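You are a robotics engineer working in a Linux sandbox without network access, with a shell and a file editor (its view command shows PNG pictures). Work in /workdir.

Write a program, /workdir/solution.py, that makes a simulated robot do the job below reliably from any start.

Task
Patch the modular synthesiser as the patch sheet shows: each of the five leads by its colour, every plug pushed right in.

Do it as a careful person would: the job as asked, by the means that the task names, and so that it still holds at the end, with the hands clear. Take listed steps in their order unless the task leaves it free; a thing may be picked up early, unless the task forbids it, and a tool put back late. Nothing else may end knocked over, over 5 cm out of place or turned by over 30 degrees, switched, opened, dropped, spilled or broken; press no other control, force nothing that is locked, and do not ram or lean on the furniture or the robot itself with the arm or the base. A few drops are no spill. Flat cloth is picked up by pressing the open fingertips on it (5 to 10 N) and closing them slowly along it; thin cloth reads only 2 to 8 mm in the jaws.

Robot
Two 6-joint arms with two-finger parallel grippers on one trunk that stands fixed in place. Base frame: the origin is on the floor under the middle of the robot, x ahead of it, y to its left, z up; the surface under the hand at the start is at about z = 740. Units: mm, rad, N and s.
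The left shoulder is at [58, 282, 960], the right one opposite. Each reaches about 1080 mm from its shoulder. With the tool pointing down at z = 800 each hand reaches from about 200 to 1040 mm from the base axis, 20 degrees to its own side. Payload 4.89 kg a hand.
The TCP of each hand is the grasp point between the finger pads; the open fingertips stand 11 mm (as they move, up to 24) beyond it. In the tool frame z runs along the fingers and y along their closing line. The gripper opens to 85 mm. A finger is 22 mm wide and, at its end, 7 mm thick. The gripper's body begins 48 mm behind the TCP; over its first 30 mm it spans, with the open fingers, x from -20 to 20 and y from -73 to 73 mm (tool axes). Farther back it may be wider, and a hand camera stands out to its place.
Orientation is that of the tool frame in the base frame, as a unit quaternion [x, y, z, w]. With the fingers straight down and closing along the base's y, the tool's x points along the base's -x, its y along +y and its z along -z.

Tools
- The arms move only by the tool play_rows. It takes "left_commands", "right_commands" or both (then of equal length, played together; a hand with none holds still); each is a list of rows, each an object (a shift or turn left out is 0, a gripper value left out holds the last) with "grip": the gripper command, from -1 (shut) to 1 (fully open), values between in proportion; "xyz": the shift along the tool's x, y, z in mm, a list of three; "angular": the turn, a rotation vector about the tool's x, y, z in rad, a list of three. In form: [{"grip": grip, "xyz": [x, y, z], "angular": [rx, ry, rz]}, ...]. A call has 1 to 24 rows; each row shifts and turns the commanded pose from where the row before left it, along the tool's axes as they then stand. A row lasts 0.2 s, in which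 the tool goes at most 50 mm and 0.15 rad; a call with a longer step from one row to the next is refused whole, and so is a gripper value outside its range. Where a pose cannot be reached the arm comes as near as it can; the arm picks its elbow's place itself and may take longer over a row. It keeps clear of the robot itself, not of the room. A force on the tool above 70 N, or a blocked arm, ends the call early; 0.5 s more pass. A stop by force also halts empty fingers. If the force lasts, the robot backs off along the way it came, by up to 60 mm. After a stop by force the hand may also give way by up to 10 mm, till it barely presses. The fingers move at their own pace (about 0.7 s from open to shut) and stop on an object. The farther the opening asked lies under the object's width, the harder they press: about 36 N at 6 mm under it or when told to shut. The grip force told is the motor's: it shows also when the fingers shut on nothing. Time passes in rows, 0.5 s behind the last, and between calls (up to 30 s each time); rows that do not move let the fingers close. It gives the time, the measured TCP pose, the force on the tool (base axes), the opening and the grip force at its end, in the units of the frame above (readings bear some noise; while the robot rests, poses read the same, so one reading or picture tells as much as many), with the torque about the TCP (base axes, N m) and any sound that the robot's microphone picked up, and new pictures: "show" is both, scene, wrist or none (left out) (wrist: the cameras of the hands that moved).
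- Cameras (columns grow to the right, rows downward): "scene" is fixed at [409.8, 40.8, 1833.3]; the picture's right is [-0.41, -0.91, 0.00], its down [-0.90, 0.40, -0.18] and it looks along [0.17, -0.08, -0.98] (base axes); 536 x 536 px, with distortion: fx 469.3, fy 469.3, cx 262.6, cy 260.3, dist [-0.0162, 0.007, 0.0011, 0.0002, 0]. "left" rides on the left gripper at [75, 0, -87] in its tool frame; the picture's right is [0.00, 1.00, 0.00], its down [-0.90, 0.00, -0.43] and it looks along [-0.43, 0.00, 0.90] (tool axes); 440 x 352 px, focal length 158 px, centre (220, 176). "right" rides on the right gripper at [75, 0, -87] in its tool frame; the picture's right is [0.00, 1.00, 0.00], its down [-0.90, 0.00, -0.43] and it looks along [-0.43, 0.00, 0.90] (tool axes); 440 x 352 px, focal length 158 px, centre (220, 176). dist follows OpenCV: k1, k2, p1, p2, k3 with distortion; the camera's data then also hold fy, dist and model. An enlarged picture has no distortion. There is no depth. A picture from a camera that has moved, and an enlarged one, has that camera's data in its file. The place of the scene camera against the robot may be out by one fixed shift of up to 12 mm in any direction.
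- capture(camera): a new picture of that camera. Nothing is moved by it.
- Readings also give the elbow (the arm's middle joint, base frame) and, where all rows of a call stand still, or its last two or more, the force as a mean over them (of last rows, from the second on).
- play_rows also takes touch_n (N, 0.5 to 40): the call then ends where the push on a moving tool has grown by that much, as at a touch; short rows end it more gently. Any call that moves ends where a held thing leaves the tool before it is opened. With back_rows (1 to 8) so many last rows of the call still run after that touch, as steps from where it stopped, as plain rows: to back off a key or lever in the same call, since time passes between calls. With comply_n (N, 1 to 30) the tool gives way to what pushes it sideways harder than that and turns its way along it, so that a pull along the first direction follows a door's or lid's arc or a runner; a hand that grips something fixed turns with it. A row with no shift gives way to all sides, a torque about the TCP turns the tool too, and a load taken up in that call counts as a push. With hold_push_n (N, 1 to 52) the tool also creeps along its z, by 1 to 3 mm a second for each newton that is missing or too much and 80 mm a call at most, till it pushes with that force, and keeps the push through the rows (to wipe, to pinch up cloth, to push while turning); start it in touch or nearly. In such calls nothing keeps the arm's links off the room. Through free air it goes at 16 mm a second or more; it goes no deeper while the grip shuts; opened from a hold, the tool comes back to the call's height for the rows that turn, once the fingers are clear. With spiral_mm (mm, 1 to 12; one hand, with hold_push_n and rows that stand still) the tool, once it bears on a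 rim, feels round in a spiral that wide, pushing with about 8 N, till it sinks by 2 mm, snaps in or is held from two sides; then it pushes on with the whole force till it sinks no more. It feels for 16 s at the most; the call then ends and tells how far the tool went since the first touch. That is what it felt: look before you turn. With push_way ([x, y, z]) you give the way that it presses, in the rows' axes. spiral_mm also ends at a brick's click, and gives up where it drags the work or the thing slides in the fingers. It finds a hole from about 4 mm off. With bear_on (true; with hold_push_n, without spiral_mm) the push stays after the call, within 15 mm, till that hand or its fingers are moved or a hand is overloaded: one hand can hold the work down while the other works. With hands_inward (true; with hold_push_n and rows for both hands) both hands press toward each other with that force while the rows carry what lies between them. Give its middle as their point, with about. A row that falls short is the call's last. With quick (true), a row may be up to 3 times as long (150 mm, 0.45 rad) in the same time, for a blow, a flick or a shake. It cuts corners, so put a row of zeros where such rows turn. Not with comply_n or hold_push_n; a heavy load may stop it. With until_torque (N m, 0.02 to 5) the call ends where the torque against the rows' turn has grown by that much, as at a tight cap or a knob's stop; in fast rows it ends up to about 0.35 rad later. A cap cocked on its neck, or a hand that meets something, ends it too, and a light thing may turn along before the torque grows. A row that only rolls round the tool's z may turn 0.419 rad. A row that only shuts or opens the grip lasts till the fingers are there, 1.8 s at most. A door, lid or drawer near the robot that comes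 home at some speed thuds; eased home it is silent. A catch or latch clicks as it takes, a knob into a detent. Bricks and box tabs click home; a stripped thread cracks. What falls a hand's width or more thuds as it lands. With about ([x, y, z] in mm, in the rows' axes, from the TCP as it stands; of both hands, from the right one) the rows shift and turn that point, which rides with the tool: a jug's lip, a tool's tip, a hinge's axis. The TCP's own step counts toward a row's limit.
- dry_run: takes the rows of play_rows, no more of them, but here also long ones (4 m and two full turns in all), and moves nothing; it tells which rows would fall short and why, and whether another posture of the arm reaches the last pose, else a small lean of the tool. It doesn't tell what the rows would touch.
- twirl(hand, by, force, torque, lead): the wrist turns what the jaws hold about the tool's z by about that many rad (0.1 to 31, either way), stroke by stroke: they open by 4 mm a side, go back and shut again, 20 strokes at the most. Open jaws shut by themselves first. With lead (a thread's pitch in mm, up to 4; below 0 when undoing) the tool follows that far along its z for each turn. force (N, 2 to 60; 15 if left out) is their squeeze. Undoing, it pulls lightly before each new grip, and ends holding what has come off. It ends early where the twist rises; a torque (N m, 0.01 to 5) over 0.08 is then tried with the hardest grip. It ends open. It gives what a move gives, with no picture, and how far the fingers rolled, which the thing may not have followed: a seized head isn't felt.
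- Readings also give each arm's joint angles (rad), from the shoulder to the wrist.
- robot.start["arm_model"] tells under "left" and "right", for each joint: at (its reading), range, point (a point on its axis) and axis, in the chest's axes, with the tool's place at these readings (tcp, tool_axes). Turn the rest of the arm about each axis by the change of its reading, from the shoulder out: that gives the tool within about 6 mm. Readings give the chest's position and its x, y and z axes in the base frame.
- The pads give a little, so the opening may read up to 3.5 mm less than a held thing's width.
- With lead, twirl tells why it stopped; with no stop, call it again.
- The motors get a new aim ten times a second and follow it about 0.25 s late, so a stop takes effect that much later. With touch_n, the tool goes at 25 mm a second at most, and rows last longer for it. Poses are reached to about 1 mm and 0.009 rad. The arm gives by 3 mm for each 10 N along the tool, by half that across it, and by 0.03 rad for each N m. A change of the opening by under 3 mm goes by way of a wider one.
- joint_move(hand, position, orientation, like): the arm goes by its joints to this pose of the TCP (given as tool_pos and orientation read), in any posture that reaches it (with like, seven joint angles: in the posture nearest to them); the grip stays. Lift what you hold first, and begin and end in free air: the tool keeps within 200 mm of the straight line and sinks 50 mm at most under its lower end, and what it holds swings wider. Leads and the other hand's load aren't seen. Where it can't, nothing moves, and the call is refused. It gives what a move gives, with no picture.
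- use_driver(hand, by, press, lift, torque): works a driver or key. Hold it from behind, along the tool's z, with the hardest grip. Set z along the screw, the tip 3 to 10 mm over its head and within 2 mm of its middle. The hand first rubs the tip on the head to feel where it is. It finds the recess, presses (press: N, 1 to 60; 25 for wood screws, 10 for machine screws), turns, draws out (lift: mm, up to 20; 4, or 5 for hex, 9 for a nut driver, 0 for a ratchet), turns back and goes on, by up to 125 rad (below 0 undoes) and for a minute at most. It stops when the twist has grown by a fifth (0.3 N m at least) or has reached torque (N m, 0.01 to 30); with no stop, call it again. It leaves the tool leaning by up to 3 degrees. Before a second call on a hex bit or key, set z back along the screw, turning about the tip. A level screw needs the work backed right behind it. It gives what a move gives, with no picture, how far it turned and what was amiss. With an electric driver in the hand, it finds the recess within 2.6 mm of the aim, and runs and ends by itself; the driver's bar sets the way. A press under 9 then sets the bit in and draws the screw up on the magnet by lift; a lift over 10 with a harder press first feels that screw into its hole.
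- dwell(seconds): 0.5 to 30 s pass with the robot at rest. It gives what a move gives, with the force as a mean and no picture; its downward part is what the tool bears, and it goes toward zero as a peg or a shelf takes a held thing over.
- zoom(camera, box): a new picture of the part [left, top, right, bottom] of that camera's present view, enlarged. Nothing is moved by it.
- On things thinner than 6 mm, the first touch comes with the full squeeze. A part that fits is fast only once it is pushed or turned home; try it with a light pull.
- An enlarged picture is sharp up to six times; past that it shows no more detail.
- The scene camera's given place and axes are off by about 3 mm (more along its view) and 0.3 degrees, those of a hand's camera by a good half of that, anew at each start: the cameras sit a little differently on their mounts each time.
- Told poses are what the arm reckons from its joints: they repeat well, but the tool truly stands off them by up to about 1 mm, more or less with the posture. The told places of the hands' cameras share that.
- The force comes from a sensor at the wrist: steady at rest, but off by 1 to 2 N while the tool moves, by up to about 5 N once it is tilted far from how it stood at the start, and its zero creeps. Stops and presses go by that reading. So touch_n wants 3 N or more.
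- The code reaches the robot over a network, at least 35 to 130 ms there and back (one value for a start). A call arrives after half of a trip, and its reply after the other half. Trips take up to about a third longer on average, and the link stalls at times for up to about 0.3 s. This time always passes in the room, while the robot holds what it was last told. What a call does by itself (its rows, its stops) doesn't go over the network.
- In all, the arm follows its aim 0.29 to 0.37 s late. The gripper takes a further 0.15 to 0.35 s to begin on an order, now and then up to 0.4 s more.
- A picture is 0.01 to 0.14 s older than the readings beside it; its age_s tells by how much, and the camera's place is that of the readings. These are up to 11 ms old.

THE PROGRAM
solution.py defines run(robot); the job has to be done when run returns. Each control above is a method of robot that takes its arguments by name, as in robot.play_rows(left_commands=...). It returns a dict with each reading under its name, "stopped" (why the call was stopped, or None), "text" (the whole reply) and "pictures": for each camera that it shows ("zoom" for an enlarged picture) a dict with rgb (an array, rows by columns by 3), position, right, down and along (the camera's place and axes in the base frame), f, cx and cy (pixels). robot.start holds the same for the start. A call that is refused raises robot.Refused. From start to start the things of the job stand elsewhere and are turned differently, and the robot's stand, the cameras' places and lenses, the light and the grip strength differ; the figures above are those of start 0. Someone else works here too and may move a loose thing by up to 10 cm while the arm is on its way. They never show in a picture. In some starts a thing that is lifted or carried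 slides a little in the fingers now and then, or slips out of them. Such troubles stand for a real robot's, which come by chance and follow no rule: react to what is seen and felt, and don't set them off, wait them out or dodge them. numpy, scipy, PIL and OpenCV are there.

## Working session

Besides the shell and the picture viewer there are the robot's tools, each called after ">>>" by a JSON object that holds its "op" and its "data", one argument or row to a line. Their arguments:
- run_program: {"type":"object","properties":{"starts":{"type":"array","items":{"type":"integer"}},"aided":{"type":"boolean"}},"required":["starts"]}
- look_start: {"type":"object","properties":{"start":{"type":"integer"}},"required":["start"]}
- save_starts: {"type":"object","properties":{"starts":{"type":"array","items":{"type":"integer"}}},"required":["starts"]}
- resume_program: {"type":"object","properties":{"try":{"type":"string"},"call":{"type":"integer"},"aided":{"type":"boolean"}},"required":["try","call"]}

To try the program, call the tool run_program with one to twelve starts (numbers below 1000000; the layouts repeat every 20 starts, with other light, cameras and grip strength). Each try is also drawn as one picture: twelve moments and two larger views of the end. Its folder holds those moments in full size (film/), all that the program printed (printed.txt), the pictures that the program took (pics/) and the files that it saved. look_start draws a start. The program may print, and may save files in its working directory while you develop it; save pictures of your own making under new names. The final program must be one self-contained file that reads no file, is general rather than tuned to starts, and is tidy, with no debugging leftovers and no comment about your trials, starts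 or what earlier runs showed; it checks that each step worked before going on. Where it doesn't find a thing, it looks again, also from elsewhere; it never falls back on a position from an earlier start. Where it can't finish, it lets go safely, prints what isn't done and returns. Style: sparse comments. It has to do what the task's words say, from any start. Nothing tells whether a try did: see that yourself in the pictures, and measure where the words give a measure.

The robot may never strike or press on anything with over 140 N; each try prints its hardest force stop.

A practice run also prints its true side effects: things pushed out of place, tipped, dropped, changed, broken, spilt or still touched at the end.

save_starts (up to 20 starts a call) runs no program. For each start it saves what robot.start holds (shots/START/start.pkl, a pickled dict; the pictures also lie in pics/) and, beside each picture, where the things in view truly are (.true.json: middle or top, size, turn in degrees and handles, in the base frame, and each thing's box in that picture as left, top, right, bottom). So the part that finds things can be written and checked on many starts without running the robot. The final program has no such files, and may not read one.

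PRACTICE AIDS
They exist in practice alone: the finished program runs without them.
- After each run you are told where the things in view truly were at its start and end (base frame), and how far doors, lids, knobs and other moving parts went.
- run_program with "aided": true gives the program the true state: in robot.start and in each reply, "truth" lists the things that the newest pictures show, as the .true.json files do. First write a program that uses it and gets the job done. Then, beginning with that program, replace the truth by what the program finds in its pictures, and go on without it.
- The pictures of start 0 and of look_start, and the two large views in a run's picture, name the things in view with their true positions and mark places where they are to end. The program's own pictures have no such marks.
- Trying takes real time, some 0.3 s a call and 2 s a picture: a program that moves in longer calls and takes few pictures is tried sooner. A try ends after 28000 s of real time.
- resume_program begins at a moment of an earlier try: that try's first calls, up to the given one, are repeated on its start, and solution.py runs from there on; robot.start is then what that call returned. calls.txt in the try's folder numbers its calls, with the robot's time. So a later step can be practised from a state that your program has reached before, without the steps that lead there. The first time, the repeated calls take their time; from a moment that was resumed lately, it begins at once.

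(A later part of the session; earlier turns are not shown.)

```bash
cd /workdir && cat src/c_panel.py src/d_leads.py
```

```text
# ---------------------------------------------------------------- panel and sheet

def panel_pattern():
    """Points of the front and whether they are light (1) or dark (-1)."""
    points, shades = [], []
    for module in range(6):
        shade = -1 if module % 2 else 1
        middle = (2.5 - module) * MODULE
        spots = [(0, y, z, shade) for y in (-27, -14, 0, 14, 27) for z in (26, 71)]
        spots += [(0, y, z, shade) for y in (-27, 27) for z in (42, 116)]
        spots += [(0, y, z, shade) for y in (-10, 10) for z in (17, 138)]
        spots += [(x, y, z, -1) for y in (-10, 10) for x, z in ((0, 8), (6, 143))]
        points += [(x, middle + y, z) for x, y, z, _ in spots]
        shades += [spot[3] for spot in spots]
    return np.array(points, float), np.array(shades, float)


def on_sheet(across, down):
    """A place on the sheet, in mm from its top left corner, in the sheet's frame."""
    rise = SHEET_LENGTH - np.asarray(down, float)
    return np.stack(np.broadcast_arrays(rise * np.sin(SHEET_LEAN), SHEET_WIDTH / 2 - across,
                                        rise * np.cos(SHEET_LEAN)), -1)


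def pattern_match(picture, image, pattern, places):
    points, shades = pattern
    cos, sin = np.cos(places[:, 2:]), np.sin(places[:, 2:])
    x = places[:, :1] + cos * points[:, 0] - sin * points[:, 1]
    y = places[:, 1:2] + sin * points[:, 0] + cos * points[:, 1]
    values = picture.sample(np.stack([x, y, DESK + points[:, 2] + 0 * x], -1), image)
    values = np.nan_to_num(values, nan=float(np.median(image)))
    values -= values.mean(1, keepdims=True)
    shades = (shades - shades.mean()) / shades.std()
    return (values * shades).mean(1) / np.sqrt(values.var(1) + 0.01)


def find_pattern(picture, image, pattern, xs, ys, yaws):
    """The frame on the desk where the pattern fits best, and how well it does."""
    rough = cv2.GaussianBlur(image, (0, 0), 1.5)
    places = grid(yaws, xs, ys)[..., [1, 2, 0]].reshape(len(yaws), -1, 3)
    scores = np.array([pattern_match(picture, rough, pattern, some) for some in places])
    best = places.reshape(-1, 3)[scores.argmax()]
    steps = np.arange(-4, 5)
    for size in (3.0, 1.0, 0.4):
        places = best + grid(steps, steps, steps * 0.3 * DEG).reshape(-1, 3) * size
        scores = pattern_match(picture, rough, pattern, places)
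        best = places[scores.argmax()]
    return Frame.level(best[0], best[1], DESK, best[2]), scores.max()


def lightness(picture):
    return np.log(picture.rgb.mean(2) + 8)


def find_holes(picture, panel, jacks, reach):
    """Where the holes of these jacks show, as points of the panel's plane."""
    scale, margin = 4, 7
    offsets = np.arange(-(reach + margin) * scale, (reach + margin) * scale + 1) / scale
    near = np.arange(-margin * scale, margin * scale + 1) / scale
    radius = np.hypot(*np.meshgrid(near, near))
    template = np.clip((radius - 1.7) / 1.0, 0, 1).astype(np.float32)
    ring = (radius < 6).astype(np.float32)
    image = lightness(picture)
    found = {}
    for jack in jacks:
        patch = picture.sample(panel.out(JACKS[jack] + grid([0], offsets, offsets)[0]), image)
        if np.isnan(patch).any():
            continue
        match = np.nan_to_num(cv2.matchTemplate(patch, template, cv2.TM_CCOEFF_NORMED, mask=ring), posinf=0)
        row, column = np.unravel_index(match.argmax(), match.shape)
        if match.max() < 0.75 or not (0 < row < len(match) - 1 and 0 < column < len(match) - 1):
            continue
        peak = [row + parabola_top(match[row - 1:row + 2, column]),
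                column + parabola_top(match[row, column - 1:column + 2])]
        found[jack] = panel.out(JACKS[jack] + np.r_[0, np.array(peak) / scale - reach])
    return found


def parabola_top(three):
    return (three[2] - three[0]) / max(2 * (2 * three[1] - three[0] - three[2]), 1e-9)


def fit_panel(views, panel, correction, free_camera):
    """The panel's frame, and the camera's error, that best explain the holes seen."""
    def unpack(v):
        moved = Frame.level(*(panel.origin + v[:3]), panel.yaw + v[3] * DEG)
        return moved, correction @ Frame(v[4:7], Rotation.from_rotvec(v[7:] * DEG).as_matrix())

    def errors(v):
        moved, corrected = unpack(v)
        parts = [v[:4] / [5, 5, 3, 1], v[4:] / np.repeat([2.0, 0.3], 3) * (1 if free_camera else 100)]
        for picture, holes in views:
            seen = picture.eye.into(np.reshape(list(holes.values()), (-1, 3)))
            due = (picture.told @ corrected).into(moved.out(JACKS[list(holes)]))
            parts.append((due[:, :2] - seen[:, :2] * due[:, 2:] / seen[:, 2:]).ravel() / 0.4)
        return np.concatenate(parts)

    result = least_squares(errors, np.zeros(10), loss="soft_l1")
    log("fit_panel", result.x.round(2), "rms", (0.4 * result.fun[7:].std()).round(2), [len(h) for _, h in views])  #D
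    return unpack(result.x)


def sheet_pattern():
    """Points just inside (1) and outside (-1) the sheet's top and sides."""
    across, down = np.linspace(10, SHEET_WIDTH - 10, 21), np.linspace(10, 190, 10)
    points, shades = [], []
    for inset in (2, 6, -2, -6):
        points += [on_sheet(across, inset), on_sheet(inset, down), on_sheet(SHEET_WIDTH - inset, down)]
        shades += [np.sign(inset)] * (len(across) + 2 * len(down))
    return np.vstack(points), np.array(shades, float)


def read_patch(picture, sheet):
    """The two jacks of each colour, from the row of dots drawn on the sheet."""
    cells = grid(np.arange(55, 125), np.arange(-8, SHEET_WIDTH + 8))
    strip = picture.sample(sheet.out(on_sheet(cells[..., 1], cells[..., 0])))
    if np.isnan(strip).any():
        raise Trouble("the patch sheet is not wholly in view")
    paper = ndimage.median_filter(np.percentile(strip, 65, axis=0), (41, 1))
    ratio = (strip / paper).astype(np.float32)
    tints = ndimage.gaussian_filter(colour_strengths(ratio)[..., :4], (2, 2, 0))
    dots = ndimage.gaussian_filter(np.clip(tints.max(2) * 3, 0, 1), 1.5)

    # The dots are evenly spaced, and are where the drawn leads end above.
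    fits = grid(np.arange(18, 40), np.arange(-4, 5), np.arange(-8, 9), np.arange(32, 35, 0.25)).reshape(-1, 4)
    steps = np.arange(12) - 5.5
    rows = np.rint(fits[:, :1] + fits[:, 1:2] * steps / 5.5).astype(int)
    columns = np.rint(SHEET_WIDTH / 2 + 8 + fits[:, 2:3] + fits[:, 3:] * steps).astype(int)
    best = (dots[rows, columns] - dots[rows - 9, columns]).sum(1).argmax()
    rows, columns = rows[best], columns[best]

    tint = tints[rows, columns]
    plain = tint.max(1) < 0.2
    patch = {colour: np.flatnonzero(~plain & (tint.argmax(1) == index)).tolist()
             for index, colour in enumerate(COLOURS[:4])}
    # A white lead differs from the paper by its brightness and by its outline under the dot.
    grey = ratio.mean(2)
    white = {jack: grey[row - 2:row + 3, column - 2:column + 3].mean()
             + 2 * grey[row + 9:row + 22, column - 10:column + 11].std(1).mean()
             for jack, (row, column) in enumerate(zip(rows, columns)) if plain[jack]}
    patch["white"] = sorted(sorted(white, key=white.get)[-2:])
    log("sheet", fits[best], tint.max(1).round(2), {k: round(float(v), 2) for k, v in white.items()}, patch)  #D
    if any(len(jacks) != 2 for jacks in patch.values()):
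        raise Trouble("the patch sheet could not be read")
    return patch


# ---------------------------------------------------------------- leads

def colour_strengths(ratio):
    """From colours relative to a grey ground: how much of each lead's colour there is, 0 to 1."""
    r, g, b = np.moveaxis(ratio, -1, 0)
    strengths = [(np.minimum(r, g) - b) / 1.0,
                 (g - np.maximum(r, b)) / 0.4,
                 (b - (r + g) / 2) / 0.7,
                 (r - g - np.maximum(g - b, 0)) / 0.8,
                 (ratio.min(-1) - 1) / 0.7]
    return np.clip(np.stack(strengths, -1), 0, 1).astype(np.float32)


def ground_colour(picture, distance):
    """The picture without the leads."""
    height, width = picture.rgb.shape[:2]
    shrink = min(distance / picture.f / 2.5, 1)
    small = cv2.resize(picture.rgb, None, fx=shrink, fy=shrink, interpolation=cv2.INTER_AREA)
    return cv2.resize(cv2.medianBlur(small.round().astype(np.uint8), 21).astype(np.float32), (width, height))


def strengths_on_desk(picture, distance):
    return colour_strengths((picture.rgb + 4) / (ground_colour(picture, distance) + 4))


def plug_outline(view):
    """Points and normals of a plug's sides, front, shoulder and boot, as seen along view."""
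    along = np.array([1.0, 0, 0])
    side = np.cross(view, along)
    side /= np.linalg.norm(side)
    ahead = np.cross(side, view / np.linalg.norm(view))
    over = np.cross(along, side)
    over *= 1 if over @ ahead >= 0 else -1

    def edge(places):
        points = [x * along + sign * y * side + z * over for x, y, z, _ in places for sign in (1, -1)]
        normals = [sign * np.cos(turn * DEG) * side + np.sin(turn * DEG) * ahead
                   for *_, turn in places for sign in (1, -1)]
        return np.array(points), np.array(normals)

    return [edge([(x, BODY_RADIUS, 0, 0) for x in np.linspace(2 - BODY, -2, 8)]),
            edge([(-0.2, y, np.sqrt(4.8 ** 2 - y ** 2), 80) for y in (2.0, 2.5, 3.0, 3.5)]),
            edge([(-BODY, y, -np.sqrt(4.8 ** 2 - y ** 2), -70) for y in (4.0, 4.4)]),
            edge([(-BODY - x, 3.5 - 0.075 * x, 0, 0) for x in (6, 8, 10)])]


def outline_contrast(sample, outline, frame, changes, band):
    """For each change (x, y, yaw) of the frame: the step in colour across each part of the outline."""
    cos, sin = np.cos(changes[:, 2:]), np.sin(changes[:, 2:])
    contrasts = []
    for points, normals in outline:
        sides = []
        for x, y, z in ((points - band * normals).T, (points + band * normals).T):
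            moved = np.stack([changes[:, :1] + cos * x - sin * y, changes[:, 1:2] + sin * x + cos * y, z + 0 * cos], -1)
            sides.append(np.nan_to_num(sample(frame.out(moved))).mean(1))
        contrasts.append(sides[0] - sides[1])
    return np.array(contrasts).T


def refine_plug(sample, view, plug, sizes):
    """Fits a lying plug's frame to its outline; also gives the weakest contrast along it."""
    steps = np.arange(-4, 5)
    for size in sizes:
        changes = grid(steps, steps, steps * 2.5 * DEG).reshape(-1, 3) * size
        changes[:, 1] += changes[:, 2] * BODY / 2
        contrast = outline_contrast(sample, plug_outline(view @ plug.axes), plug, changes, 0.7 + 0.6 * sizes[-1] + 0.5 * size)
        best = (contrast @ [3, 2, 1, 1]).argmax()
        plug = plug @ Frame.level(*changes[best, :2], 0, changes[best, 2])
    return plug, contrast[best, [0, 1, 3]].min()


class Plan:
    """Part of the desk as a hand sees it from above, at 1 mm a cell."""

    def __init__(self, arm, panel, solids, low, high):
        self.frame = Frame([*panel.out([*low, 0])[:2], DESK + BODY_RADIUS - 1], panel.axes)
        shape = np.subtract(high, low).astype(int)
        points = self.frame.out(grid(np.arange(shape[0]), np.arange(shape[1]), [0])[:, :, 0])
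        eye = arm.pose.out(arm.mount.origin)
        height = eye[2] - DESK
        times = height / arm.lens.f / 0.72
        tile = 2 * arm.lens.centre / times - 3
        pixels = arm.pixel_of(points)
        # The fingers take up the picture from a little under its middle.
        pixels = pixels.reshape(-1, 2).clip(2, arm.lens.centre * [2, 1.11] - 2)
        first, last = pixels.min(0), pixels.max(0)
        middles = [np.linspace(b - size / 2, a + size / 2, int(np.ceil((b - a + 0.1) / size)))
                   for a, b, size in zip(first, last, tile)]

        layers = np.full((*shape, 8), np.nan, np.float32)
        pictures = []  #D
        for middle in grid(*middles).reshape(-1, 2):
            picture = arm.enlarge(middle, times)
            pictures.append(picture)  #D
            seen = np.dstack([strengths_on_desk(picture, height), ground_colour(picture, height)])
            layers = np.where(np.isnan(layers), picture.sample(points, seen), layers)

        hidden = np.isnan(layers[..., 0]).astype(np.uint8)
        for solid in solids:
            corners = solid.corners()
            shadow = eye + (corners - eye) * (eye[2] - self.frame.origin[2]) / np.maximum(eye[2] - corners[:, 2:], 20)
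            hull = cv2.convexHull(np.rint(self.frame.into(shadow)[:, 1::-1]).astype(np.int32))
            cv2.fillConvexPoly(hidden, hull, 1)
            cv2.polylines(hidden, [hull], True, 1, 9)
        ground = np.log(np.nan_to_num(layers[..., 5:]) + 4)
        hue = ground[..., 0] - ground[..., 2]
        off_desk = (hidden == 0) & (np.abs(hue - np.median(hue[hidden == 0])) > 0.38)
        labels, _ = ndimage.label((hidden == 0) & ~ndimage.binary_dilation(off_desk, iterations=5))
        hidden = labels != np.bincount(labels[labels > 0], minlength=2)[1:].argmax() + 1
        self.strength = np.where(hidden[..., None], 0, layers[..., :5])
        self.hidden = hidden
        self.taken = (hidden | (ndimage.gaussian_filter(self.strength.max(2), 0.7) > 0.4)).astype(np.float32)
        self.rgb = np.full((*shape, 3), np.nan)  #D
        for p in pictures: self.rgb = np.where(np.isnan(self.rgb), p.sample(points), self.rgb)  #D
        keep("plan", self.rgb, pics=pictures, panel=panel, tool=arm.pose, low=low, high=high, solids=[s.frame for s in solids])  #D

    def sample(self, image, points, outside=0.0):
        cells = np.moveaxis(self.frame.into(points)[..., :2], -1, 0)
        return ndimage.map_coordinates(image, cells, order=1, cval=outside)

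    def lead(self, colour):
        """The cells that show this lead, and in how many pieces other leads cut it."""
        labels, _ = ndimage.label(self.strength[..., COLOURS.index(colour)] > 0.4, np.ones((3, 3)))
        sizes = [np.hypot(rows.stop - rows.start, columns.stop - columns.start)
                 for rows, columns in ndimage.find_objects(labels)]
        pieces = 1 + np.flatnonzero(np.array(sizes) > 36)
        return np.isin(labels, pieces), len(pieces)

    def plugs(self, colour):
        strength = self.strength[..., COLOURS.index(colour)]
        cells = np.argwhere(ndimage.distance_transform_edt(self.lead(colour)[0]) > 3.9)
        yaws = np.tile(np.arange(0, 360, 6) * DEG, len(cells))
        middles = np.repeat(cells, 60, 0)
        changes = np.c_[middles + np.c_[np.cos(yaws), np.sin(yaws)] * BODY / 2, yaws]

        def sample(points):
            return self.sample(strength, points)

        contrast = outline_contrast(sample, plug_outline(-UP), self.frame, changes, 2.0)
        scores = np.where(contrast[:, [0, 1, 3]].min(1) > 0.3, contrast @ [3, 2, 1, 1] / 7, 0)
        found = []
        while len(found) < 2 and scores.max(initial=0) > 0.62:
            best = scores.argmax()
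            plug = self.frame @ Frame.level(*changes[best, :2], 1, changes[best, 2])
            found.append(refine_plug(sample, -UP, plug, [0.4])[0])
            log("plug", colour, found[-1].out([-10, 0, 0]).round(1), round(found[-1].yaw / DEG), contrast[best].round(2))  #D
            x, y, _ = plug.into(self.frame.out(np.pad(middles, ((0, 0), (0, 1))))).T
            scores[(np.abs(x + BODY / 2) < BODY) & (np.abs(y) < BODY_RADIUS + 1)] = 0
        return found

    def strands(self, colour):
        """Frames along the lead's cable, x along it."""
        cells, _ = self.lead(colour)
        strength = self.strength[..., COLOURS.index(colour)]
        xx, xy, yy = (ndimage.gaussian_filter(strength, 2.5, order=order) for order in ((2, 0), (1, 1), (0, 2)))
        thick = ndimage.binary_dilation(ndimage.distance_transform_edt(cells) > 3.9, iterations=14)
        ridge = np.where(cells & ~thick, -xx - yy, 0)
        found = []
        while ridge.max() > 0.04:
            x, y = np.unravel_index(ridge.argmax(), ridge.shape)
            yaw = np.arctan2(2 * xy[x, y], xx[x, y] - yy[x, y]) / 2
            found.append(self.frame @ Frame.level(x, y, 0, yaw))
            ridge[max(x - 5, 0):x + 6, max(y - 5, 0):y + 6] = 0
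        return found

    def finger_room(self, spot, radius):
        """How far to both sides of a gripping spot the desk is bare."""
        offsets = np.arange(radius + 3.5, 30.0)
        cells = grid(np.arange(-2 - radius, 2 + 2.7 * radius), offsets, [0])[:, :, 0]
        taken = sum(self.sample(self.taken, spot.out(cells * [1, sign, 1]), 1.0).sum(0) for sign in (1, -1))
        return offsets[taken > 1].min(initial=offsets[-1])

    def free_radius(self, colour):
        """For each cell, the distance to anything but this lead."""
        own = ndimage.binary_dilation(self.strength[..., COLOURS.index(colour)] > 0.25, iterations=3)
        return ndimage.distance_transform_edt(~self.hidden & ((self.taken == 0) | own))


class Solid:
    """A block on the desk whose front may lean back."""

    def __init__(self, frame, front, back, width, height, lean=0.0):
        self.frame, self.front, self.back = frame, front, back
        self.width, self.height, self.lean = width, height, lean

    def corners(self):
        top = self.front + self.height * np.tan(self.lean)
        profile = [(self.front, 0), (self.back, 0), (top, self.height), (self.back, self.height)]
        return self.frame.out([(x, side * self.width / 2, z) for x, z in profile for side in (1, -1)])

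    def distance(self, points):
        x, y, z = self.frame.into(points).T
        before = (self.front - x) * np.cos(self.lean) + z * np.sin(self.lean)
        gaps = [np.maximum(before, x - self.back), np.abs(y) - self.width / 2, z - self.height]
        return np.linalg.norm(np.maximum(gaps, 0), axis=0)
```

```bash
cd /workdir && cat src/y_job.py
```

```text
# ---------------------------------------------------------------- the job

class Job:
    def __init__(self, robot):
        self.arm, self.idle = Arm(robot, "left"), Arm(robot, "right")
        self.calibrated = set()
        self.panel = self.sheet = self.held = None
        self.patch = {}
        self.seated = set()
        self.failed = []

    @property
    def solids(self):
        return [Solid(self.panel, -14, 112, 390, 144), Solid(self.sheet, 0, 195, SHEET_WIDTH, 265, SHEET_LEAN)]

    def facing(self, x, y, z, lean=LEAN, yaw=0.0):
        """A pose of the tool, given in the panel's frame."""
        return tool_at(self.panel.out([x, y, z]), self.panel.yaw + yaw, lean)

    def travel(self, goal, **options):
        """Goes to a pose, over the top where the straight way isn't free."""
        arm = self.arm
        for height in (0, 140, 240, 340):
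            ends = [end.shifted(UP * max(DESK + height - end.origin[2], 0)) for end in (arm.aim, goal)]
            if all(arm.clearance(pose, self.solids) > 12 for pose in arm.steps(*ends, 30)):
                break
        arm.move(*ends, goal, **options)

    def swap_arms(self):
        self.travel(self.arm.rest)
        self.arm, self.idle = self.idle, self.arm
        if self.arm.name not in self.calibrated:
            self.find_panel()
            self.calibrate()

    # ------------------------------------------------------------ looking

    def find_panel(self):
        arm = self.arm
        for x, y, z in ((430, 40, 330), (360, 140 * arm.side, 400), (480, -60 * arm.side, 340)):
            arm.move(arm.aim.shifted(UP * max(DESK + 200 - arm.aim.origin[2], 0)),
                     tool_at([x, y, DESK + z], 0), settle=1)
            picture = arm.look_at([x + 230, y, DESK + 70], 1.3)
            panel, match = find_pattern(picture, lightness(picture), panel_pattern(), np.arange(450, 900, 10),
                                        np.arange(-280, 360, 8), np.arange(-28, 29, 4) * DEG)
            keep("wide", picture.rgb, picture=picture)  #D
            log("panel", panel.out([50, 0, 0]).round(1), round(panel.yaw / DEG, 1), round(match, 2), truth_of("modular"))  #D
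            if match > 0.7:
                self.panel = panel
                return
        raise Trouble("the synthesiser was not found")

    def calibrate(self):
        """Measures the panel, and how the camera sits on the hand, from several sides."""
        arm, views = self.arm, []
        for x, y, z, lean, yaw in ((-100, 0, 170, 45, 0), (-95, 115, 140, 30, -35), (-95, 0, 155, 12, 0),
                                   (-95, -115, 140, 30, 35), (-90, 0, 130, 55, 0)):
            arm.move(self.facing(x, y, z, lean * DEG, yaw * DEG), settle=1)
            picture = arm.look_at(self.panel.out([0, y / 2, JACK_HEIGHT]), 2.5)
            holes = find_holes(picture, self.panel, range(12), 10)
            if len(holes) < 2:
                raise Trouble("the jacks were not seen")
            views.append((picture, holes))
        self.panel, arm.correction = fit_panel(views, self.panel, arm.correction, True)
        self.calibrated.add(arm.name)

    def read_sheet(self):
        arm = self.arm
        for x, y, z in ((-30, 0, 400), (-60, 90, 430), (-60, -90, 430), (-130, 0, 460)):
            arm.move(self.facing(x, y, z, 40 * DEG), settle=1)
            picture = arm.look_at(self.panel.out([250, y, 190]), 1.4)
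            near = self.panel.out([110, 0, 0])
            sheet, match = find_pattern(picture, np.log(picture.rgb[..., 2] + 8), sheet_pattern(),
                                        near[0] + np.arange(-40, 240, 8), near[1] + np.arange(-280, 280, 8),
                                        np.arange(-24, 25, 4) * DEG)
            log("sheet", sheet.origin.round(), round(sheet.yaw / DEG, 1), round(match, 2))  #D
            if match < 0.55:
                continue
            picture = arm.look_at(sheet.out(on_sheet(SHEET_WIDTH / 2, 85)), 2.0)
            keep("sheet", picture.rgb, picture=picture, sheet=sheet)  #D
            try:
                self.patch, self.sheet = read_patch(picture, sheet), sheet
                return
            except Trouble:
                continue
        raise Trouble("the patch sheet could not be read")

    def survey(self, shift=0.0):
        """A plan of the working arm's side of the desk and of the middle."""
        arm = self.arm
        self.travel(self.facing(-35 + shift, (270 + shift) * arm.side, 480, 0), gap=85, settle=1)
        sides = sorted([-230 * arm.side, 560 * arm.side])
        return Plan(arm, self.panel, self.solids, (-400, sides[0]), (310, sides[1]))

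    # ------------------------------------------------------------ choosing a hold

    def holds(self, plan, colour):
        """The places to take this lead by, as (merit, is it a plug, frame)."""
        strands = plan.strands(colour)
        options = []
        if len(strands) < 8:
            return options
        spots = [(True, plug @ Frame.level(GRIP_SPOT, 0, 0, 0)) for plug in plan.plugs(colour)]
        if len(strands) > 25:
            spots += [(False, strand @ Frame.level(0, 0, 0, turn)) for strand in strands for turn in (0, np.pi)]
        for is_plug, spot in spots:
            tool = self.tool_for(spot)
            room = plan.finger_room(spot, BODY_RADIUS if is_plug else CABLE_RADIUS)
            clearance = self.arm.clearance(tool, self.solids)
            if is_plug: log("  hold", spot.origin.round(), "room", room, "clear", round(clearance), "turn", round(self.arm.wrist_turn(tool) / DEG), self.arm.reaches(tool))  #D
            if room < (18 if is_plug else 14) or clearance < 6 or not self.arm.reaches(tool):
                continue
            tried = sum(np.hypot(*(spot.origin - place)[:2]) < 15 for place in self.failed)
            merit = (room / 15 + min(clearance, 40) / 25 - abs(self.arm.wrist_turn(tool)) / 3 - 4 * tried
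                     + (5 if is_plug else 0))
            options.append((merit, is_plug, spot))
        return options

    @staticmethod
    def tool_for(spot):
        """The pose in which the fingertips touch the desk at this spot."""
        foot = Frame.level(*spot.origin[:2], DESK, spot.yaw)
        return tool_at(foot.out(-FINGERTIP), spot.yaw)

    # ------------------------------------------------------------ picking up

    def pinch(self, spot, radius):
        arm = self.arm
        tool = self.tool_for(spot)
        self.failed.append(spot.origin)
        arm.move(tool.shifted(UP * 22), gap=2 * radius + 7)
        if arm.feel(tool.shifted(UP * 6), step=5.5, touch_n=6):
            arm.feel(tool.shifted(UP * -6), step=1.5, touch_n=4)
        height = arm.pose.origin[2] - tool.origin[2]
        log("touch height", round(height, 1))  #D
        if height > 2.8:
            arm.move(arm.aim.shifted(UP * 40))
            raise Trouble("something lies under the fingers")
        arm.set_gap(0)
        if not radius < arm.gap < 2 * radius + 1.5:
            raise Trouble(f"the fingers closed to {arm.gap} mm")
        self.failed.pop()

    def take_plug(self, colour, spot):
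        arm = self.arm
        plug = spot @ Frame.level(-GRIP_SPOT, 0, 0, 0)
        self.travel(self.tool_for(spot).shifted(UP * 70), gap=40, settle=1)
        picture = arm.look_at(spot.origin, 4.5)
        view = spot.origin - picture.eye.origin
        strength = strengths_on_desk(picture, np.linalg.norm(view))[..., COLOURS.index(colour)].copy()
        keep("close", picture.rgb, picture=picture, plug=plug, colour=colour)  #D
        plug, contrast = refine_plug(lambda points: picture.sample(points, strength), view, plug, [1.5, 0.6, 0.15])
        log("close", colour, plug.out([-10, 0, 0]).round(1), round(plug.yaw / DEG, 1), round(contrast, 2), truth_of(colour + " patch plug"))  #D
        if contrast < 0.25:
            raise Trouble(f"the {colour} plug is not where it was seen")
        spot = plug @ Frame.level(GRIP_SPOT, 0, 0, 0)
        self.pinch(spot, BODY_RADIUS)
        level = Frame.level(*arm.pose.origin, arm.pose.yaw)
        ahead = level.into(plug.origin)[0]
        self.held = arm.pose.inverse() @ level @ Frame.level(ahead, 0, FINGERTIP[2] + BODY_RADIUS, 0)
        self.inhand(colour, "h0")  #D
        arm.move(arm.aim.shifted(UP * 70), step=25)
        self.check_held()

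    def inhand(self, colour, name):  #D
        plug = self.arm.pose @ self.held  #D
        picture = self.arm.look_at(plug.out([-12, 0, 0]), 6)  #D
        keep(name, picture.rgb, picture=picture, plug=plug, colour=colour, tool=self.arm.pose, panel=self.panel)  #D
        log("inhand", [(plug.into(c).round(1) + [10, 0, 0], round(y - plug.yaw / DEG), t) for c, y, t in truth_of(colour + " patch plug") if np.linalg.norm(plug.into(c)) < 28])  #D

    def check_held(self):
        if self.arm.gap < 2:
            raise Trouble("the lead slipped out of the fingers")

    # ------------------------------------------------------------ laying leads out

    def hoist(self, top):
        """Lifts the held lead until it hangs free, and brings it to the top pose."""
        arm = self.arm
        x, y, _ = self.panel.into(arm.aim.origin)
        up = arm.aim.shifted(UP * 110)
        for part in (0.0, 0.3, 0.6, 1.0):
            out = self.facing(min(x - 60, -40), y, 450)
            out = out.shifted(part * (top.origin - out.origin))
            if arm.reaches(out):
                break
        arm.move(up, out, step=35)
        self.check_held()
        arm.move(top, step=30, settle=2)
        self.check_held()

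    def lay_out(self, plan, colour, jack, other):
        """Lays the free plug of the held lead on bare desk, within the lead's length of the jack."""
        arm = self.arm
        free = plan.free_radius(colour)
        natural = np.sign(jack - other)
        options = []
        for x, aside in grid(np.arange(-300, -180, 20), np.arange(-260, 261, 20)).reshape(-1, 2):
            way, y = np.sign(aside), JACKS[jack, 1] + aside
            top = self.facing(x + HANG_BEHIND, y, 450)
            low = self.facing(x + HANG_BEHIND, y - way * 200, HANG_BELOW - 190)
            if abs(aside) >= 140 and np.hypot(x, aside) < 350 and arm.reaches(top) and arm.reaches(low):
                room = plan.sample(free, self.panel.out([[x, y - way * 30, 0]]))[0]
                merit = min(room, 70) + 25 * (way == natural) - abs(x + 250) / 8 - abs(abs(aside) - 220) / 8
                options.append((merit, top, low, self.panel.out([x, y - way * 24, 0])))
        if not options:
            raise Trouble(f"no place for the {colour} lead is in reach")
        merit, top, low, place = max(options, key=lambda option: option[0])
        self.hoist(top)
        log("hanging", truth_of(colour + " patch plug") if arm.enlarge([220, 176], 1) else 0)  #D
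        arm.move(top.shifted(UP * (HANG_BELOW - 450)), low, step=22)
        log("lay", round(merit), place.round(), truth_of(colour + " patch plug") if arm.enlarge([220, 176], 1) else 0)  #D
        self.check_held()
        return place

    def fetch(self, plan, colour, spot):
        """Takes a lead whose plugs are hemmed in by its cable, and lays it in the open."""
        arm = self.arm
        free = plan.free_radius(colour)
        options = []
        for x, y in grid(np.arange(-320, -140, 20), np.arange(60, 320, 20) * arm.side).reshape(-1, 2):
            top, low = self.facing(x, y, 450), self.facing(x, y - 340 * arm.side, 36)
            if arm.reaches(top) and arm.reaches(low):
                room = plan.sample(free, np.linspace(top.origin, low.origin, 12))
                options.append((room.clip(0, 100).mean() - abs(x + 240) / 20, top, low))
        if not options:
            raise Trouble(f"no place for the {colour} lead is in reach")
        _, top, low = max(options, key=lambda option: option[0])
        self.travel(self.tool_for(spot).shifted(UP * 70), gap=20)
        self.pinch(spot, CABLE_RADIUS)
        arm.move(arm.aim.shifted(UP * 70), step=25)
        self.hoist(top)
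        arm.move(top.shifted(UP * -80), low, step=28)
        self.let_go()

    def let_go(self):
        arm = self.arm
        self.held = None
        arm.set_gap(arm.gap + 8)
        arm.move(arm.aim @ Frame.level(0, 0, -60, 0), step=20)

    def put_down(self):
        """Sets whatever the hand holds on the desk, and clears the hand."""
        arm = self.arm
        self.held = None
        if arm.read("grip_force") < 5 or arm.gap < 1.5:
            return
        if arm.pose.origin[2] > DESK + 45:
            x, y, z = self.panel.into(arm.pose.origin)
            x = min(x, -170)
            arm.move(self.facing(x, y, z + 10), self.facing(x, y, 45), step=20)
        self.let_go()

    # ------------------------------------------------------------ plugging in

    def at_jack(self, jack, back, up=0.0):
        return self.panel @ Frame.level(*(JACKS[jack] + [-back, 0, up]), 0) @ self.held.inverse()

    def check_panel(self, jack):
        arm = self.arm
        picture = arm.look_at(self.panel.out(JACKS[jack]), 2.5)
        keep("jacks", picture.rgb, picture=picture, panel=self.panel, jack=jack, seated=self.seated)  #D
        holes = find_holes(picture, self.panel, set(range(12)) - self.seated, 6)
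        self.panel, _ = fit_panel([(picture, holes)], self.panel, arm.correction, False)

    def plug_in(self, colour, jack):
        arm = self.arm
        arm.move(self.at_jack(jack, 45, 45), step=25, settle=1)
        self.check_held()
        self.check_panel(jack)
        self.inhand(colour, "h1")  #D
        arm.move(self.at_jack(jack, PIN + 8, 8), self.at_jack(jack, PIN + 4), step=20, settle=1)
        self.inhand(colour, "h2")  #D
        inward = self.panel.axes[:, 0]
        rest, arm.heard = arm.force, ""
        if not arm.feel(self.at_jack(jack, PIN - 6), step=2, touch_n=8):
            arm.feel(settle=2, hold_push_n=12, spiral_mm=4, push_way=(inward @ arm.aim.axes).tolist())
            arm.aim = arm.pose
            beyond = 4
        else:
            beyond = 13
        for _ in range(4):
            arm.move(arm.aim.shifted(inward * beyond), step=2.5)
            push = (rest - arm.force) @ inward
            log("push", round(push, 1), self.panel.into((arm.pose @ self.held).origin).round(1) - JACKS[jack], "tcp", self.panel.into(arm.pose.origin)[0].round(1), arm.heard)  #D
            if push > 16:
                break
            beyond = 2
        snapped = "snap" in arm.heard
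        arm.move(Frame(arm.pose.origin, arm.aim.axes))
        self.let_go()
        if not snapped or "pop" in arm.heard:
            raise Trouble(f"the {colour} plug did not snap in")
        self.seated.add(jack)

    # ------------------------------------------------------------ the steps

    def reaches_jack(self, jack):
        return self.arm.reaches(self.facing(-15, JACKS[jack, 1], 90))

    def begin_lead(self, colours):
        """Plugs in one end of the lead that is easiest to get; False if this arm finds none."""
        plan = self.survey()
        options = []
        for colour in colours:
            covered = 3 * (plan.lead(colour)[1] - 1)
            options += [(merit - covered, colour, *hold) for merit, *hold in self.holds(plan, colour)]
        if not options:
            return False
        merit, colour, is_plug, spot = max(options, key=lambda option: option[0])
        log("== begin", colour, is_plug, round(merit, 1), spot.origin.round(), round(spot.yaw / DEG))  #D
        jacks = sorted(self.patch[colour], key=lambda jack: (not self.reaches_jack(jack), -jack * self.arm.side))
        if not is_plug:
            self.fetch(plan, colour, spot)
            return True
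        self.take_plug(colour, spot)
        self.laid = self.lay_out(plan, colour, *jacks)
        self.plug_in(colour, jacks[0])
        return True

    def finish_lead(self, colour):
        jack, = set(self.patch[colour]) - self.seated
        log("== finish", colour, jack)  #D
        if not self.reaches_jack(jack):
            self.swap_arms()
        x, y, _ = self.panel.into(self.laid)
        self.travel(self.facing(x + 50, y, 280, 0), gap=85, settle=1)
        plan = Plan(self.arm, self.panel, self.solids, (x - 120, y - 150), (x + 120, y + 150))
        holds = [hold for hold in self.holds(plan, colour) if hold[1]]
        if not holds:
            holds = [hold for hold in self.holds(self.survey(), colour) if hold[1]]
        if not holds:
            raise Trouble(f"the free {colour} plug cannot be taken")
        self.take_plug(colour, max(holds, key=lambda hold: hold[0])[2])
        self.plug_in(colour, jack)

    def open_colours(self):
        return [colour for colour in COLOURS if not self.seated.issuperset(self.patch.get(colour, [None]))]

    def work(self):
        self.idle.move(self.idle.rest)
        self.find_panel()
        self.read_sheet()
        self.calibrate()
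        troubles = 0
        while self.open_colours() and troubles < 4:
            begun = [colour for colour in self.open_colours() if self.seated & set(self.patch[colour])]
            try:
                if begun:
                    self.finish_lead(begun[0])
                elif not self.begin_lead(self.open_colours()):
                    troubles += 1
                    self.swap_arms()
            except Trouble as trouble:
                log("!! TROUBLE", trouble)  #D
                troubles += 1
                self.put_down()
        for y in (90, -60):  #D
            for x, z, lean in ((-40, 170, 10), (-90, 150, 30)):  #D
                self.travel(self.facing(x, y, z, lean * DEG), gap=85, settle=1)  #D
                picture = self.arm.look_at(self.panel.out([-20, y, JACK_HEIGHT]), 3)  #D
                keep("final", picture.rgb, picture=picture, panel=self.panel)  #D
        self.survey()  #D
        log("END", self.open_colours(), [(t["name"][0], *(self.panel.into(t["centre"]) / [1, 30.5, 1] * [1, -1, 1] + [10, 5.5, -42]).round(1).tolist()) for t in _state["truth"] or [] if "plug" in t["name"]])  #D
        self.travel(self.arm.rest)


def run(robot):
    job = Job(robot)
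    try:
        job.work()
    except Trouble as trouble:
        print(f"Stopped: {trouble}.")
    if job.open_colours():
        print("Not patched:", ", ".join(job.open_colours()))
```

```bash
cd /workdir && cat src/z_dev.py dev.py; cat tmp/kin.py; ls runs; nproc; free -g
```

```text
import pickle as _pk, time as _tm  #D
_state = {"n": 0, "truth": None, "t0": _tm.time(), "t": 0}  #D
np.set_printoptions(suppress=True, linewidth=200)  #D
def log(*a):  #D
    with open("log.txt", "a") as f: print(f"[{_state.get('calls', 0)} {_state['t']:.0f}s/{_tm.time() - _state['t0']:.0f}]", *a, file=f)  #D
def trace(arm, rows, options):  #D
    _state["t"] = arm.reply["time_s"]  #D
    log("  .", arm.name[0], len(rows), arm.pose.origin, round(arm.pose.yaw / DEG), "F", arm.force, "gap", arm.gap, {k: v for k, v in options.items() if k != "push_way"} or "", arm.reply.get("heard", ""), (arm.reply["stopped"] or "")[:90])  #D
def keep(name, image=None, **data):  #D
    _state["n"] += 1  #D
    base = f"k{_state['n']:03d}_{name}"  #D
    def plain(v):  #D
        if isinstance(v, Picture): return {"rgb": v.rgb.astype(np.uint8), "position": v.eye.origin, "right": v.eye.axes[:, 0], "down": v.eye.axes[:, 1], "along": v.eye.axes[:, 2], "f": v.f, "cx": v.centre[0], "cy": v.centre[1]}  #D
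        if isinstance(v, Frame): return ("frame", v.origin, v.axes)  #D
        if isinstance(v, (list, tuple)): return [plain(x) for x in v]  #D
        return v  #D
    _pk.dump({**{k: plain(v) for k, v in data.items()}, "truth": _state["truth"]}, open(base + ".pkl", "wb"))  #D
    if image is not None: cv2.imwrite(base + ".jpg", np.nan_to_num(image)[::-1, ::-1, ::-1].clip(0, 255).astype(np.uint8))  #D
    log("keep", base)  #D
class _Spy:  #D
    def __init__(self, robot): self._r = robot; self.start = robot.start; _state["truth"] = robot.start.get("truth")  #D
    def __getattr__(self, name):  #D
        def call(**kw):  #D
            _state["calls"] = _state.get("calls", 0) + 1  #D
            r = getattr(self._r, name)(**kw)  #D
            if r.get("truth"): _state["truth"] = r["truth"]  #D
            return r  #D
        return call  #D
def truth_of(name):  #D
    return [(t["centre"], t.get("yaw", 90) - 90, t.get("tilt")) for t in _state["truth"] or [] if name in t["name"]]  #D
_run = run  #D
def run(robot): _run(_Spy(robot))  #D
import pickle,glob,sys,os,time
src=''.join(open(f).read() for f in sorted(glob.glob('/workdir/src/*.py')) if 'z_dev' not in f)
exec(compile(src,'src','exec'))
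np.set_printoptions(suppress=True, linewidth=200)
VERB=[False]
def log(*a):
    if VERB[0]: print(*a)
KEPT=[]
def keep(name,image=None,**k): KEPT.append((name,image))
def truth_of(n): return []
I3=Frame(np.zeros(3),np.eye(3))
def _un(v):
    if isinstance(v,dict) and 'rgb' in v: return Picture(v,I3)
    if isinstance(v,tuple) and len(v)==3 and isinstance(v[0],str) and v[0]=='frame': return Frame(v[1],v[2])
    if isinstance(v,list): return [_un(x) for x in v]
    return v
def load(f):
    f=sorted(glob.glob(f))[0]
    return {k:_un(v) for k,v in pickle.load(open(f,'rb')).items()}
def u8(im,g=1): 
    im=np.nan_to_num(np.asarray(im,float))
    if im.ndim==2: im=np.dstack([im]*3)
    return np.ascontiguousarray((im*g).clip(0,255).astype(np.uint8)[::-1,::-1,::-1])
def show(ims,cols=3,out='/workdir/tmp/m.png',scale=1):
    h=max(i.shape[0] for i in ims); w=max(i.shape[1] for i in ims)
    ims=[np.pad(i,((0,h-i.shape[0]+2),(0,w-i.shape[1]+2),(0,0))) for i in ims]
    while len(ims)%cols: ims.append(0*ims[0])
    m=np.vstack([np.hstack(ims[i:i+cols]) for i in range(0,len(ims),cols)])
    if scale!=1: m=cv2.resize(m,None,fx=scale,fy=scale,interpolation=cv2.INTER_AREA)
    cv2.imwrite(out,m)
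class FakeArm(Arm):
    def __init__(s,tool,pics,name='right'):
        st=pickle.load(open('/workdir/shots/0/start.pkl','rb'))
        class R: start=st
        Arm.__init__(s,R,name); s._tool=tool; s.pics=pics; s.aim=tool
    pose=property(lambda s: s._tool if hasattr(s,'_tool') else Arm.pose.fget(s))
    def enlarge(s,pixel,times):
        p=s.pics[0]; s.pics=s.pics[1:]+[p]; return p
exec(open('/workdir/dev.py').read())
M=pickle.load(open('/workdir/shots/0/start.pkl','rb'))['arm_model']
def fk(h,q):
    m=M[h]; T=Frame([0,0,960],np.eye(3)); pts=[]
    for i in range(7):
        p=np.array(m['point'][i]); pts.append(T.out(p))
        R=Rotation.from_rotvec(np.array(m['axis'][i])*(q[i]-m['at'][i])).as_matrix(); T=T@Frame(p-R@p,R)
    return T@Frame(m['tcp'],np.array(m['tool_axes']).T),np.array(pts)
def ik(h,tool,q0=None):
    q0=np.array(M[h]['at'] if q0 is None else q0); rg=np.array(M[h]['range']); rg[2]=[-1e-6,1e-6]
    def e(q):
        T=fk(h,q)[0]; return np.r_[T.origin-tool.origin,200*Rotation.from_matrix(T.axes.T@tool.axes).as_rotvec()]
    r=least_squares(e,q0,bounds=rg.T); return r.x,np.linalg.norm(r.fun)
if __name__=='__main__':
    for h,q in (('right',[0.623,0.932,0,1.309,2.702,1.819,0.468]),('left',[-0.304,0.485,0,1.972,2.269,0.806,-1.841]),('left',M['left']['at'])):
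        T,p=fk(h,q); print(T.origin.round(),p[3:].round().tolist(),T.into(p[4:]).round().tolist())
002_start1
003_start0
004_start0
005_start0
006_start0
007_start10
007_start3
008_start0
008_start10
008_start13
008_start3
2
               total        used        free      shared  buff/cache   available
Mem:               3           0           2           0           0           3
Swap:              0           0           0
```

```bash
cd /workdir && ls runs/008_start0 | head -100; grep -v '  \. ' runs/008_start3/log.txt | cut -c1-260 | head -120
```

```text
calls.txt
film
film.png
k001_wide.jpg
k001_wide.pkl
k002_sheet.jpg
k002_sheet.pkl
k003_plan.jpg
k003_plan.pkl
k004_close.jpg
k004_close.pkl
k005_h0.jpg
k005_h0.pkl
k006_jacks.jpg
k006_jacks.pkl
k007_h1.jpg
k007_h1.pkl
k008_h2.jpg
k008_h2.pkl
k009_plan.jpg
k009_plan.pkl
k010_close.jpg
k010_close.pkl
k011_h0.jpg
k011_h0.pkl
k012_jacks.jpg
k012_jacks.pkl
k013_h1.jpg
k013_h1.pkl
k014_h2.jpg
k014_h2.pkl
k015_plan.jpg
k015_plan.pkl
k016_close.jpg
k016_close.pkl
k017_h0.jpg
k017_h0.pkl
k018_jacks.jpg
k018_jacks.pkl
k019_h1.jpg
k019_h1.pkl
k020_h2.jpg
k020_h2.pkl
k021_plan.jpg
k021_plan.pkl
k022_close.jpg
k022_close.pkl
k023_h0.jpg
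k023_h0.pkl
k024_jacks.jpg
k024_jacks.pkl
k025_h1.jpg
k025_h1.pkl
k026_h2.jpg
k026_h2.pkl
k027_plan.jpg
k027_plan.pkl
k028_close.jpg
k028_close.pkl
k029_h0.jpg
k029_h0.pkl
k030_jacks.jpg
k030_jacks.pkl
k031_h1.jpg
k031_h1.pkl
k032_h2.jpg
k032_h2.pkl
k033_plan.jpg
k033_plan.pkl
k034_close.jpg
k034_close.pkl
k035_h0.jpg
k035_h0.pkl
k036_jacks.jpg
k036_jacks.pkl
k037_h1.jpg
k037_h1.pkl
k038_h2.jpg
k038_h2.pkl
k039_plan.jpg
k039_plan.pkl
k040_wide.jpg
k040_wide.pkl
k041_plan.jpg
k041_plan.pkl
k042_close.jpg
k042_close.pkl
k043_h0.jpg
k043_h0.pkl
k044_jacks.jpg
k044_jacks.pkl
k045_h1.jpg
k045_h1.pkl
k046_h2.jpg
k046_h2.pkl
k047_plan.jpg
k047_plan.pkl
k048_close.jpg
k048_close.pkl
k049_h0.jpg
[3 5s/5] keep k001_wide
[3 5s/5] panel [636.2 133.5 740. ] 10.2 0.94 [([632.0, 129.0, 812.0], -170.0, 0)]
[5 8s/7] sheet [779. 105. 740.] -4.2 0.84
[6 8s/7] keep k002_sheet
[6 8s/7] sheet [27.  0.  1. 34.] [0.51 0.6  0.54 0.62 0.65 0.62 0.62 0.12 0.64 0.11 0.02 0.03] {7: 1.59, 9: 1.56, 10: 1.14, 11: 1.12} {'yellow': [0, 2], 'green': [1, 4], 'blue': [3, 8], 'red': [5, 6], 'white': [7, 9]}
[16 20s/18] fit_panel [-4.02 -1.63  1.17 -0.29  1.35 -0.13 -3.93 -0.02 -0.39  0.  ] rms 0.18 [8, 7, 8, 8, 6]
[29 23s/25] keep k003_plan
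[29 23s/25] plug green [608.1 465.4 745. ] -30 [0.95 0.95 0.84 0.98]
[29 23s/25] plug green [627.2 498.6 745. ] -29 [0.96 0.96 0.76 0.92]
[29 23s/25]   hold [598. 471. 745.] room 29.5 clear 106 turn -62 True
[29 23s/25]   hold [617. 504. 745.] room 29.5 clear 135 turn -63 True
[29 23s/25] plug red [612.3 364.  745. ] -14 [0.98 0.97 0.68 0.99]
[29 23s/25] plug red [621.1 401.  745. ] -14 [0.97 0.95 0.73 0.99]
[29 23s/25]   hold [601. 367. 745.] room 29.5 clear -11 turn -29 True
[29 23s/25]   hold [610. 404. 745.] room 29.5 clear 24 turn -34 True
[29 23s/25] == begin green True 8.2 [598. 471. 745.] -30
[31 28s/28] keep k004_close
[31 28s/28] close green [608.6 466.  745. ] -30.1 0.98 [([627.0, 496.0, 745.0], -30.0, 90), ([608.0, 463.0, 745.0], -30.0, 90)]
[34 32s/31] touch height 0.2
[36 33s/33] keep k005_h0
[36 33s/33] inhand [(array([ 0. , -0.8, -0.2]), 0, 90)]
[40 40s/47] hanging [([265.0, 380.0, 830.0], -184.0, 9), ([380.0, 356.0, 1170.0], 9.0, 90)]
[42 44s/55] lay 94 [285. 316. 741.] [([279.0, 336.0, 747.0], -235.0, 76), ([414.0, 159.0, 923.0], 9.0, 90)]
[44 46s/60] keep k006_jacks
[44 46s/60] fit_panel [-0.61 -0.04 -0.17 -0.06 -0.    0.    0.   -0.    0.    0.  ] rms 0.02 [6]
[45 46s/61] keep k007_h1
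[45 46s/61] inhand [(array([-1.1, -1.1, -0.5]), -1, 90)]
[47 48s/66] keep k008_h2
[47 48s/66] inhand [(array([-1.2, -1.3, -0.9]), -1, 90)]
[49 51s/74] push 11.3 [ 1.7  -1.75 -1.2 ] tcp -22.2   snap
[50 52s/76] push 16.1 [ 1.7  -1.65 -1.1 ] tcp -22.1   snap 
[53 56s/81] == finish green 1
[58 58s/87] keep k009_plan
[58 58s/87] plug green [293.1 328.6 745. ] 120 [0.99 0.98 0.9  0.99]
[58 58s/87]   hold [299. 319. 745.] room 29.5 clear 148 turn 133 True
[60 62s/91] keep k010_close
[60 62s/91] close green [290.8 326.6 745. ] 119.5 0.92 [([294.0, 325.0, 745.0], -241.0, 90), ([566.0, 164.0, 782.0], 9.0, 91)]
[63 67s/97] touch height 0.5
[65 68s/99] keep k011_h0
[65 68s/99] inhand [(array([-2.8,  1.2, -0.6]), -359, 90)]
[68 73s/115] keep k012_jacks
[68 73s/115] fit_panel [-0.29 -0.    0.13  0.02 -0.   -0.    0.    0.    0.    0.  ] rms 0.01 [3]
[69 73s/115] keep k013_h1
[69 73s/115] inhand [(array([-3.7, -0.5, -0.5]), 1, 91)]
[71 75s/121] keep k014_h2
[71 75s/121] inhand [(array([-4. , -0.9, -1. ]), 1, 91)]
[73 79s/130] push 18.5 [-2.    1.05 -1.1 ] tcp -27.0   
[76 82s/136] !! TROUBLE the green plug did not snap in
[76 82s/136] == finish green 1
[81 84s/140] keep k015_plan
[94 87s/151] keep k016_plan
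[94 87s/151] plug green [528.4 262.8 745. ] 25 [0.84 0.99 0.2  0.95]
[94 87s/151]   hold [518. 258. 745.] room 25.5 clear 7 turn 37 True
[96 91s/154] keep k017_close
[96 91s/154] close green [536.2 267.4 745. ] 25.6 0.08 [([539.0, 266.0, 745.0], 27.0, 90), ([569.0, 165.0, 782.0], 9.0, 91)]
[96 91s/154] !! TROUBLE the green plug is not where it was seen
[96 91s/154] == finish green 1
[101 94s/159] keep k018_plan
[114 96s/168] keep k019_plan
[114 96s/168] plug green [528.4 262.4 745. ] 24 [0.85 0.94 0.3  0.95]
[114 96s/168]   hold [518. 258. 745.] room 27.5 clear 8 turn 36 True
[116 100s/173] keep k020_close
[116 100s/173] close green [536.1 267.5 745. ] 26.9 0.03 [([539.0, 266.0, 745.0], 27.0, 90), ([569.0, 165.0, 782.0], 9.0, 91)]
[116 100s/173] !! TROUBLE the green plug is not where it was seen
[116 100s/173] == finish green 1
[121 103s/177] keep k021_plan
[134 105s/187] keep k022_plan
[134 105s/187] plug green [528.4 262.4 745. ] 24 [0.86 0.94 0.33 0.95]
[134 105s/187]   hold [518. 258. 745.] room 27.5 clear 8 turn 36 True
[136 109s/191] keep k023_close
[136 109s/191] close green [536.1 267.4 745. ] 24.6 0.13 [([539.0, 266.0, 745.0], 27.0, 90), ([569.0, 165.0, 782.0], 9.0, 91)]
[136 109s/191] !! TROUBLE the green plug is not where it was seen
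[138 112s/195] keep k024_final
[140 114s/197] keep k025_final
[142 116s/199] keep k026_final
[144 117s/201] keep k027_final
[157 120s/212] keep k028_plan
[157 120s/212] END ['yellow', 'green', 'blue', 'red', 'white'] [('y', 96.0, 14.5, -38.1), ('y', 102.6, 15.7, -38.1), ('g', -7.9, 0.6, -38.1), ('g', 4.3, 4.1, -1.1), ('b', 6.0, 18.3, -38.1), ('b', -23.0, 19.1, -38.1), ('r', 79.6, -2.1, -38.1), ('w', 15.1, 15.0,
```

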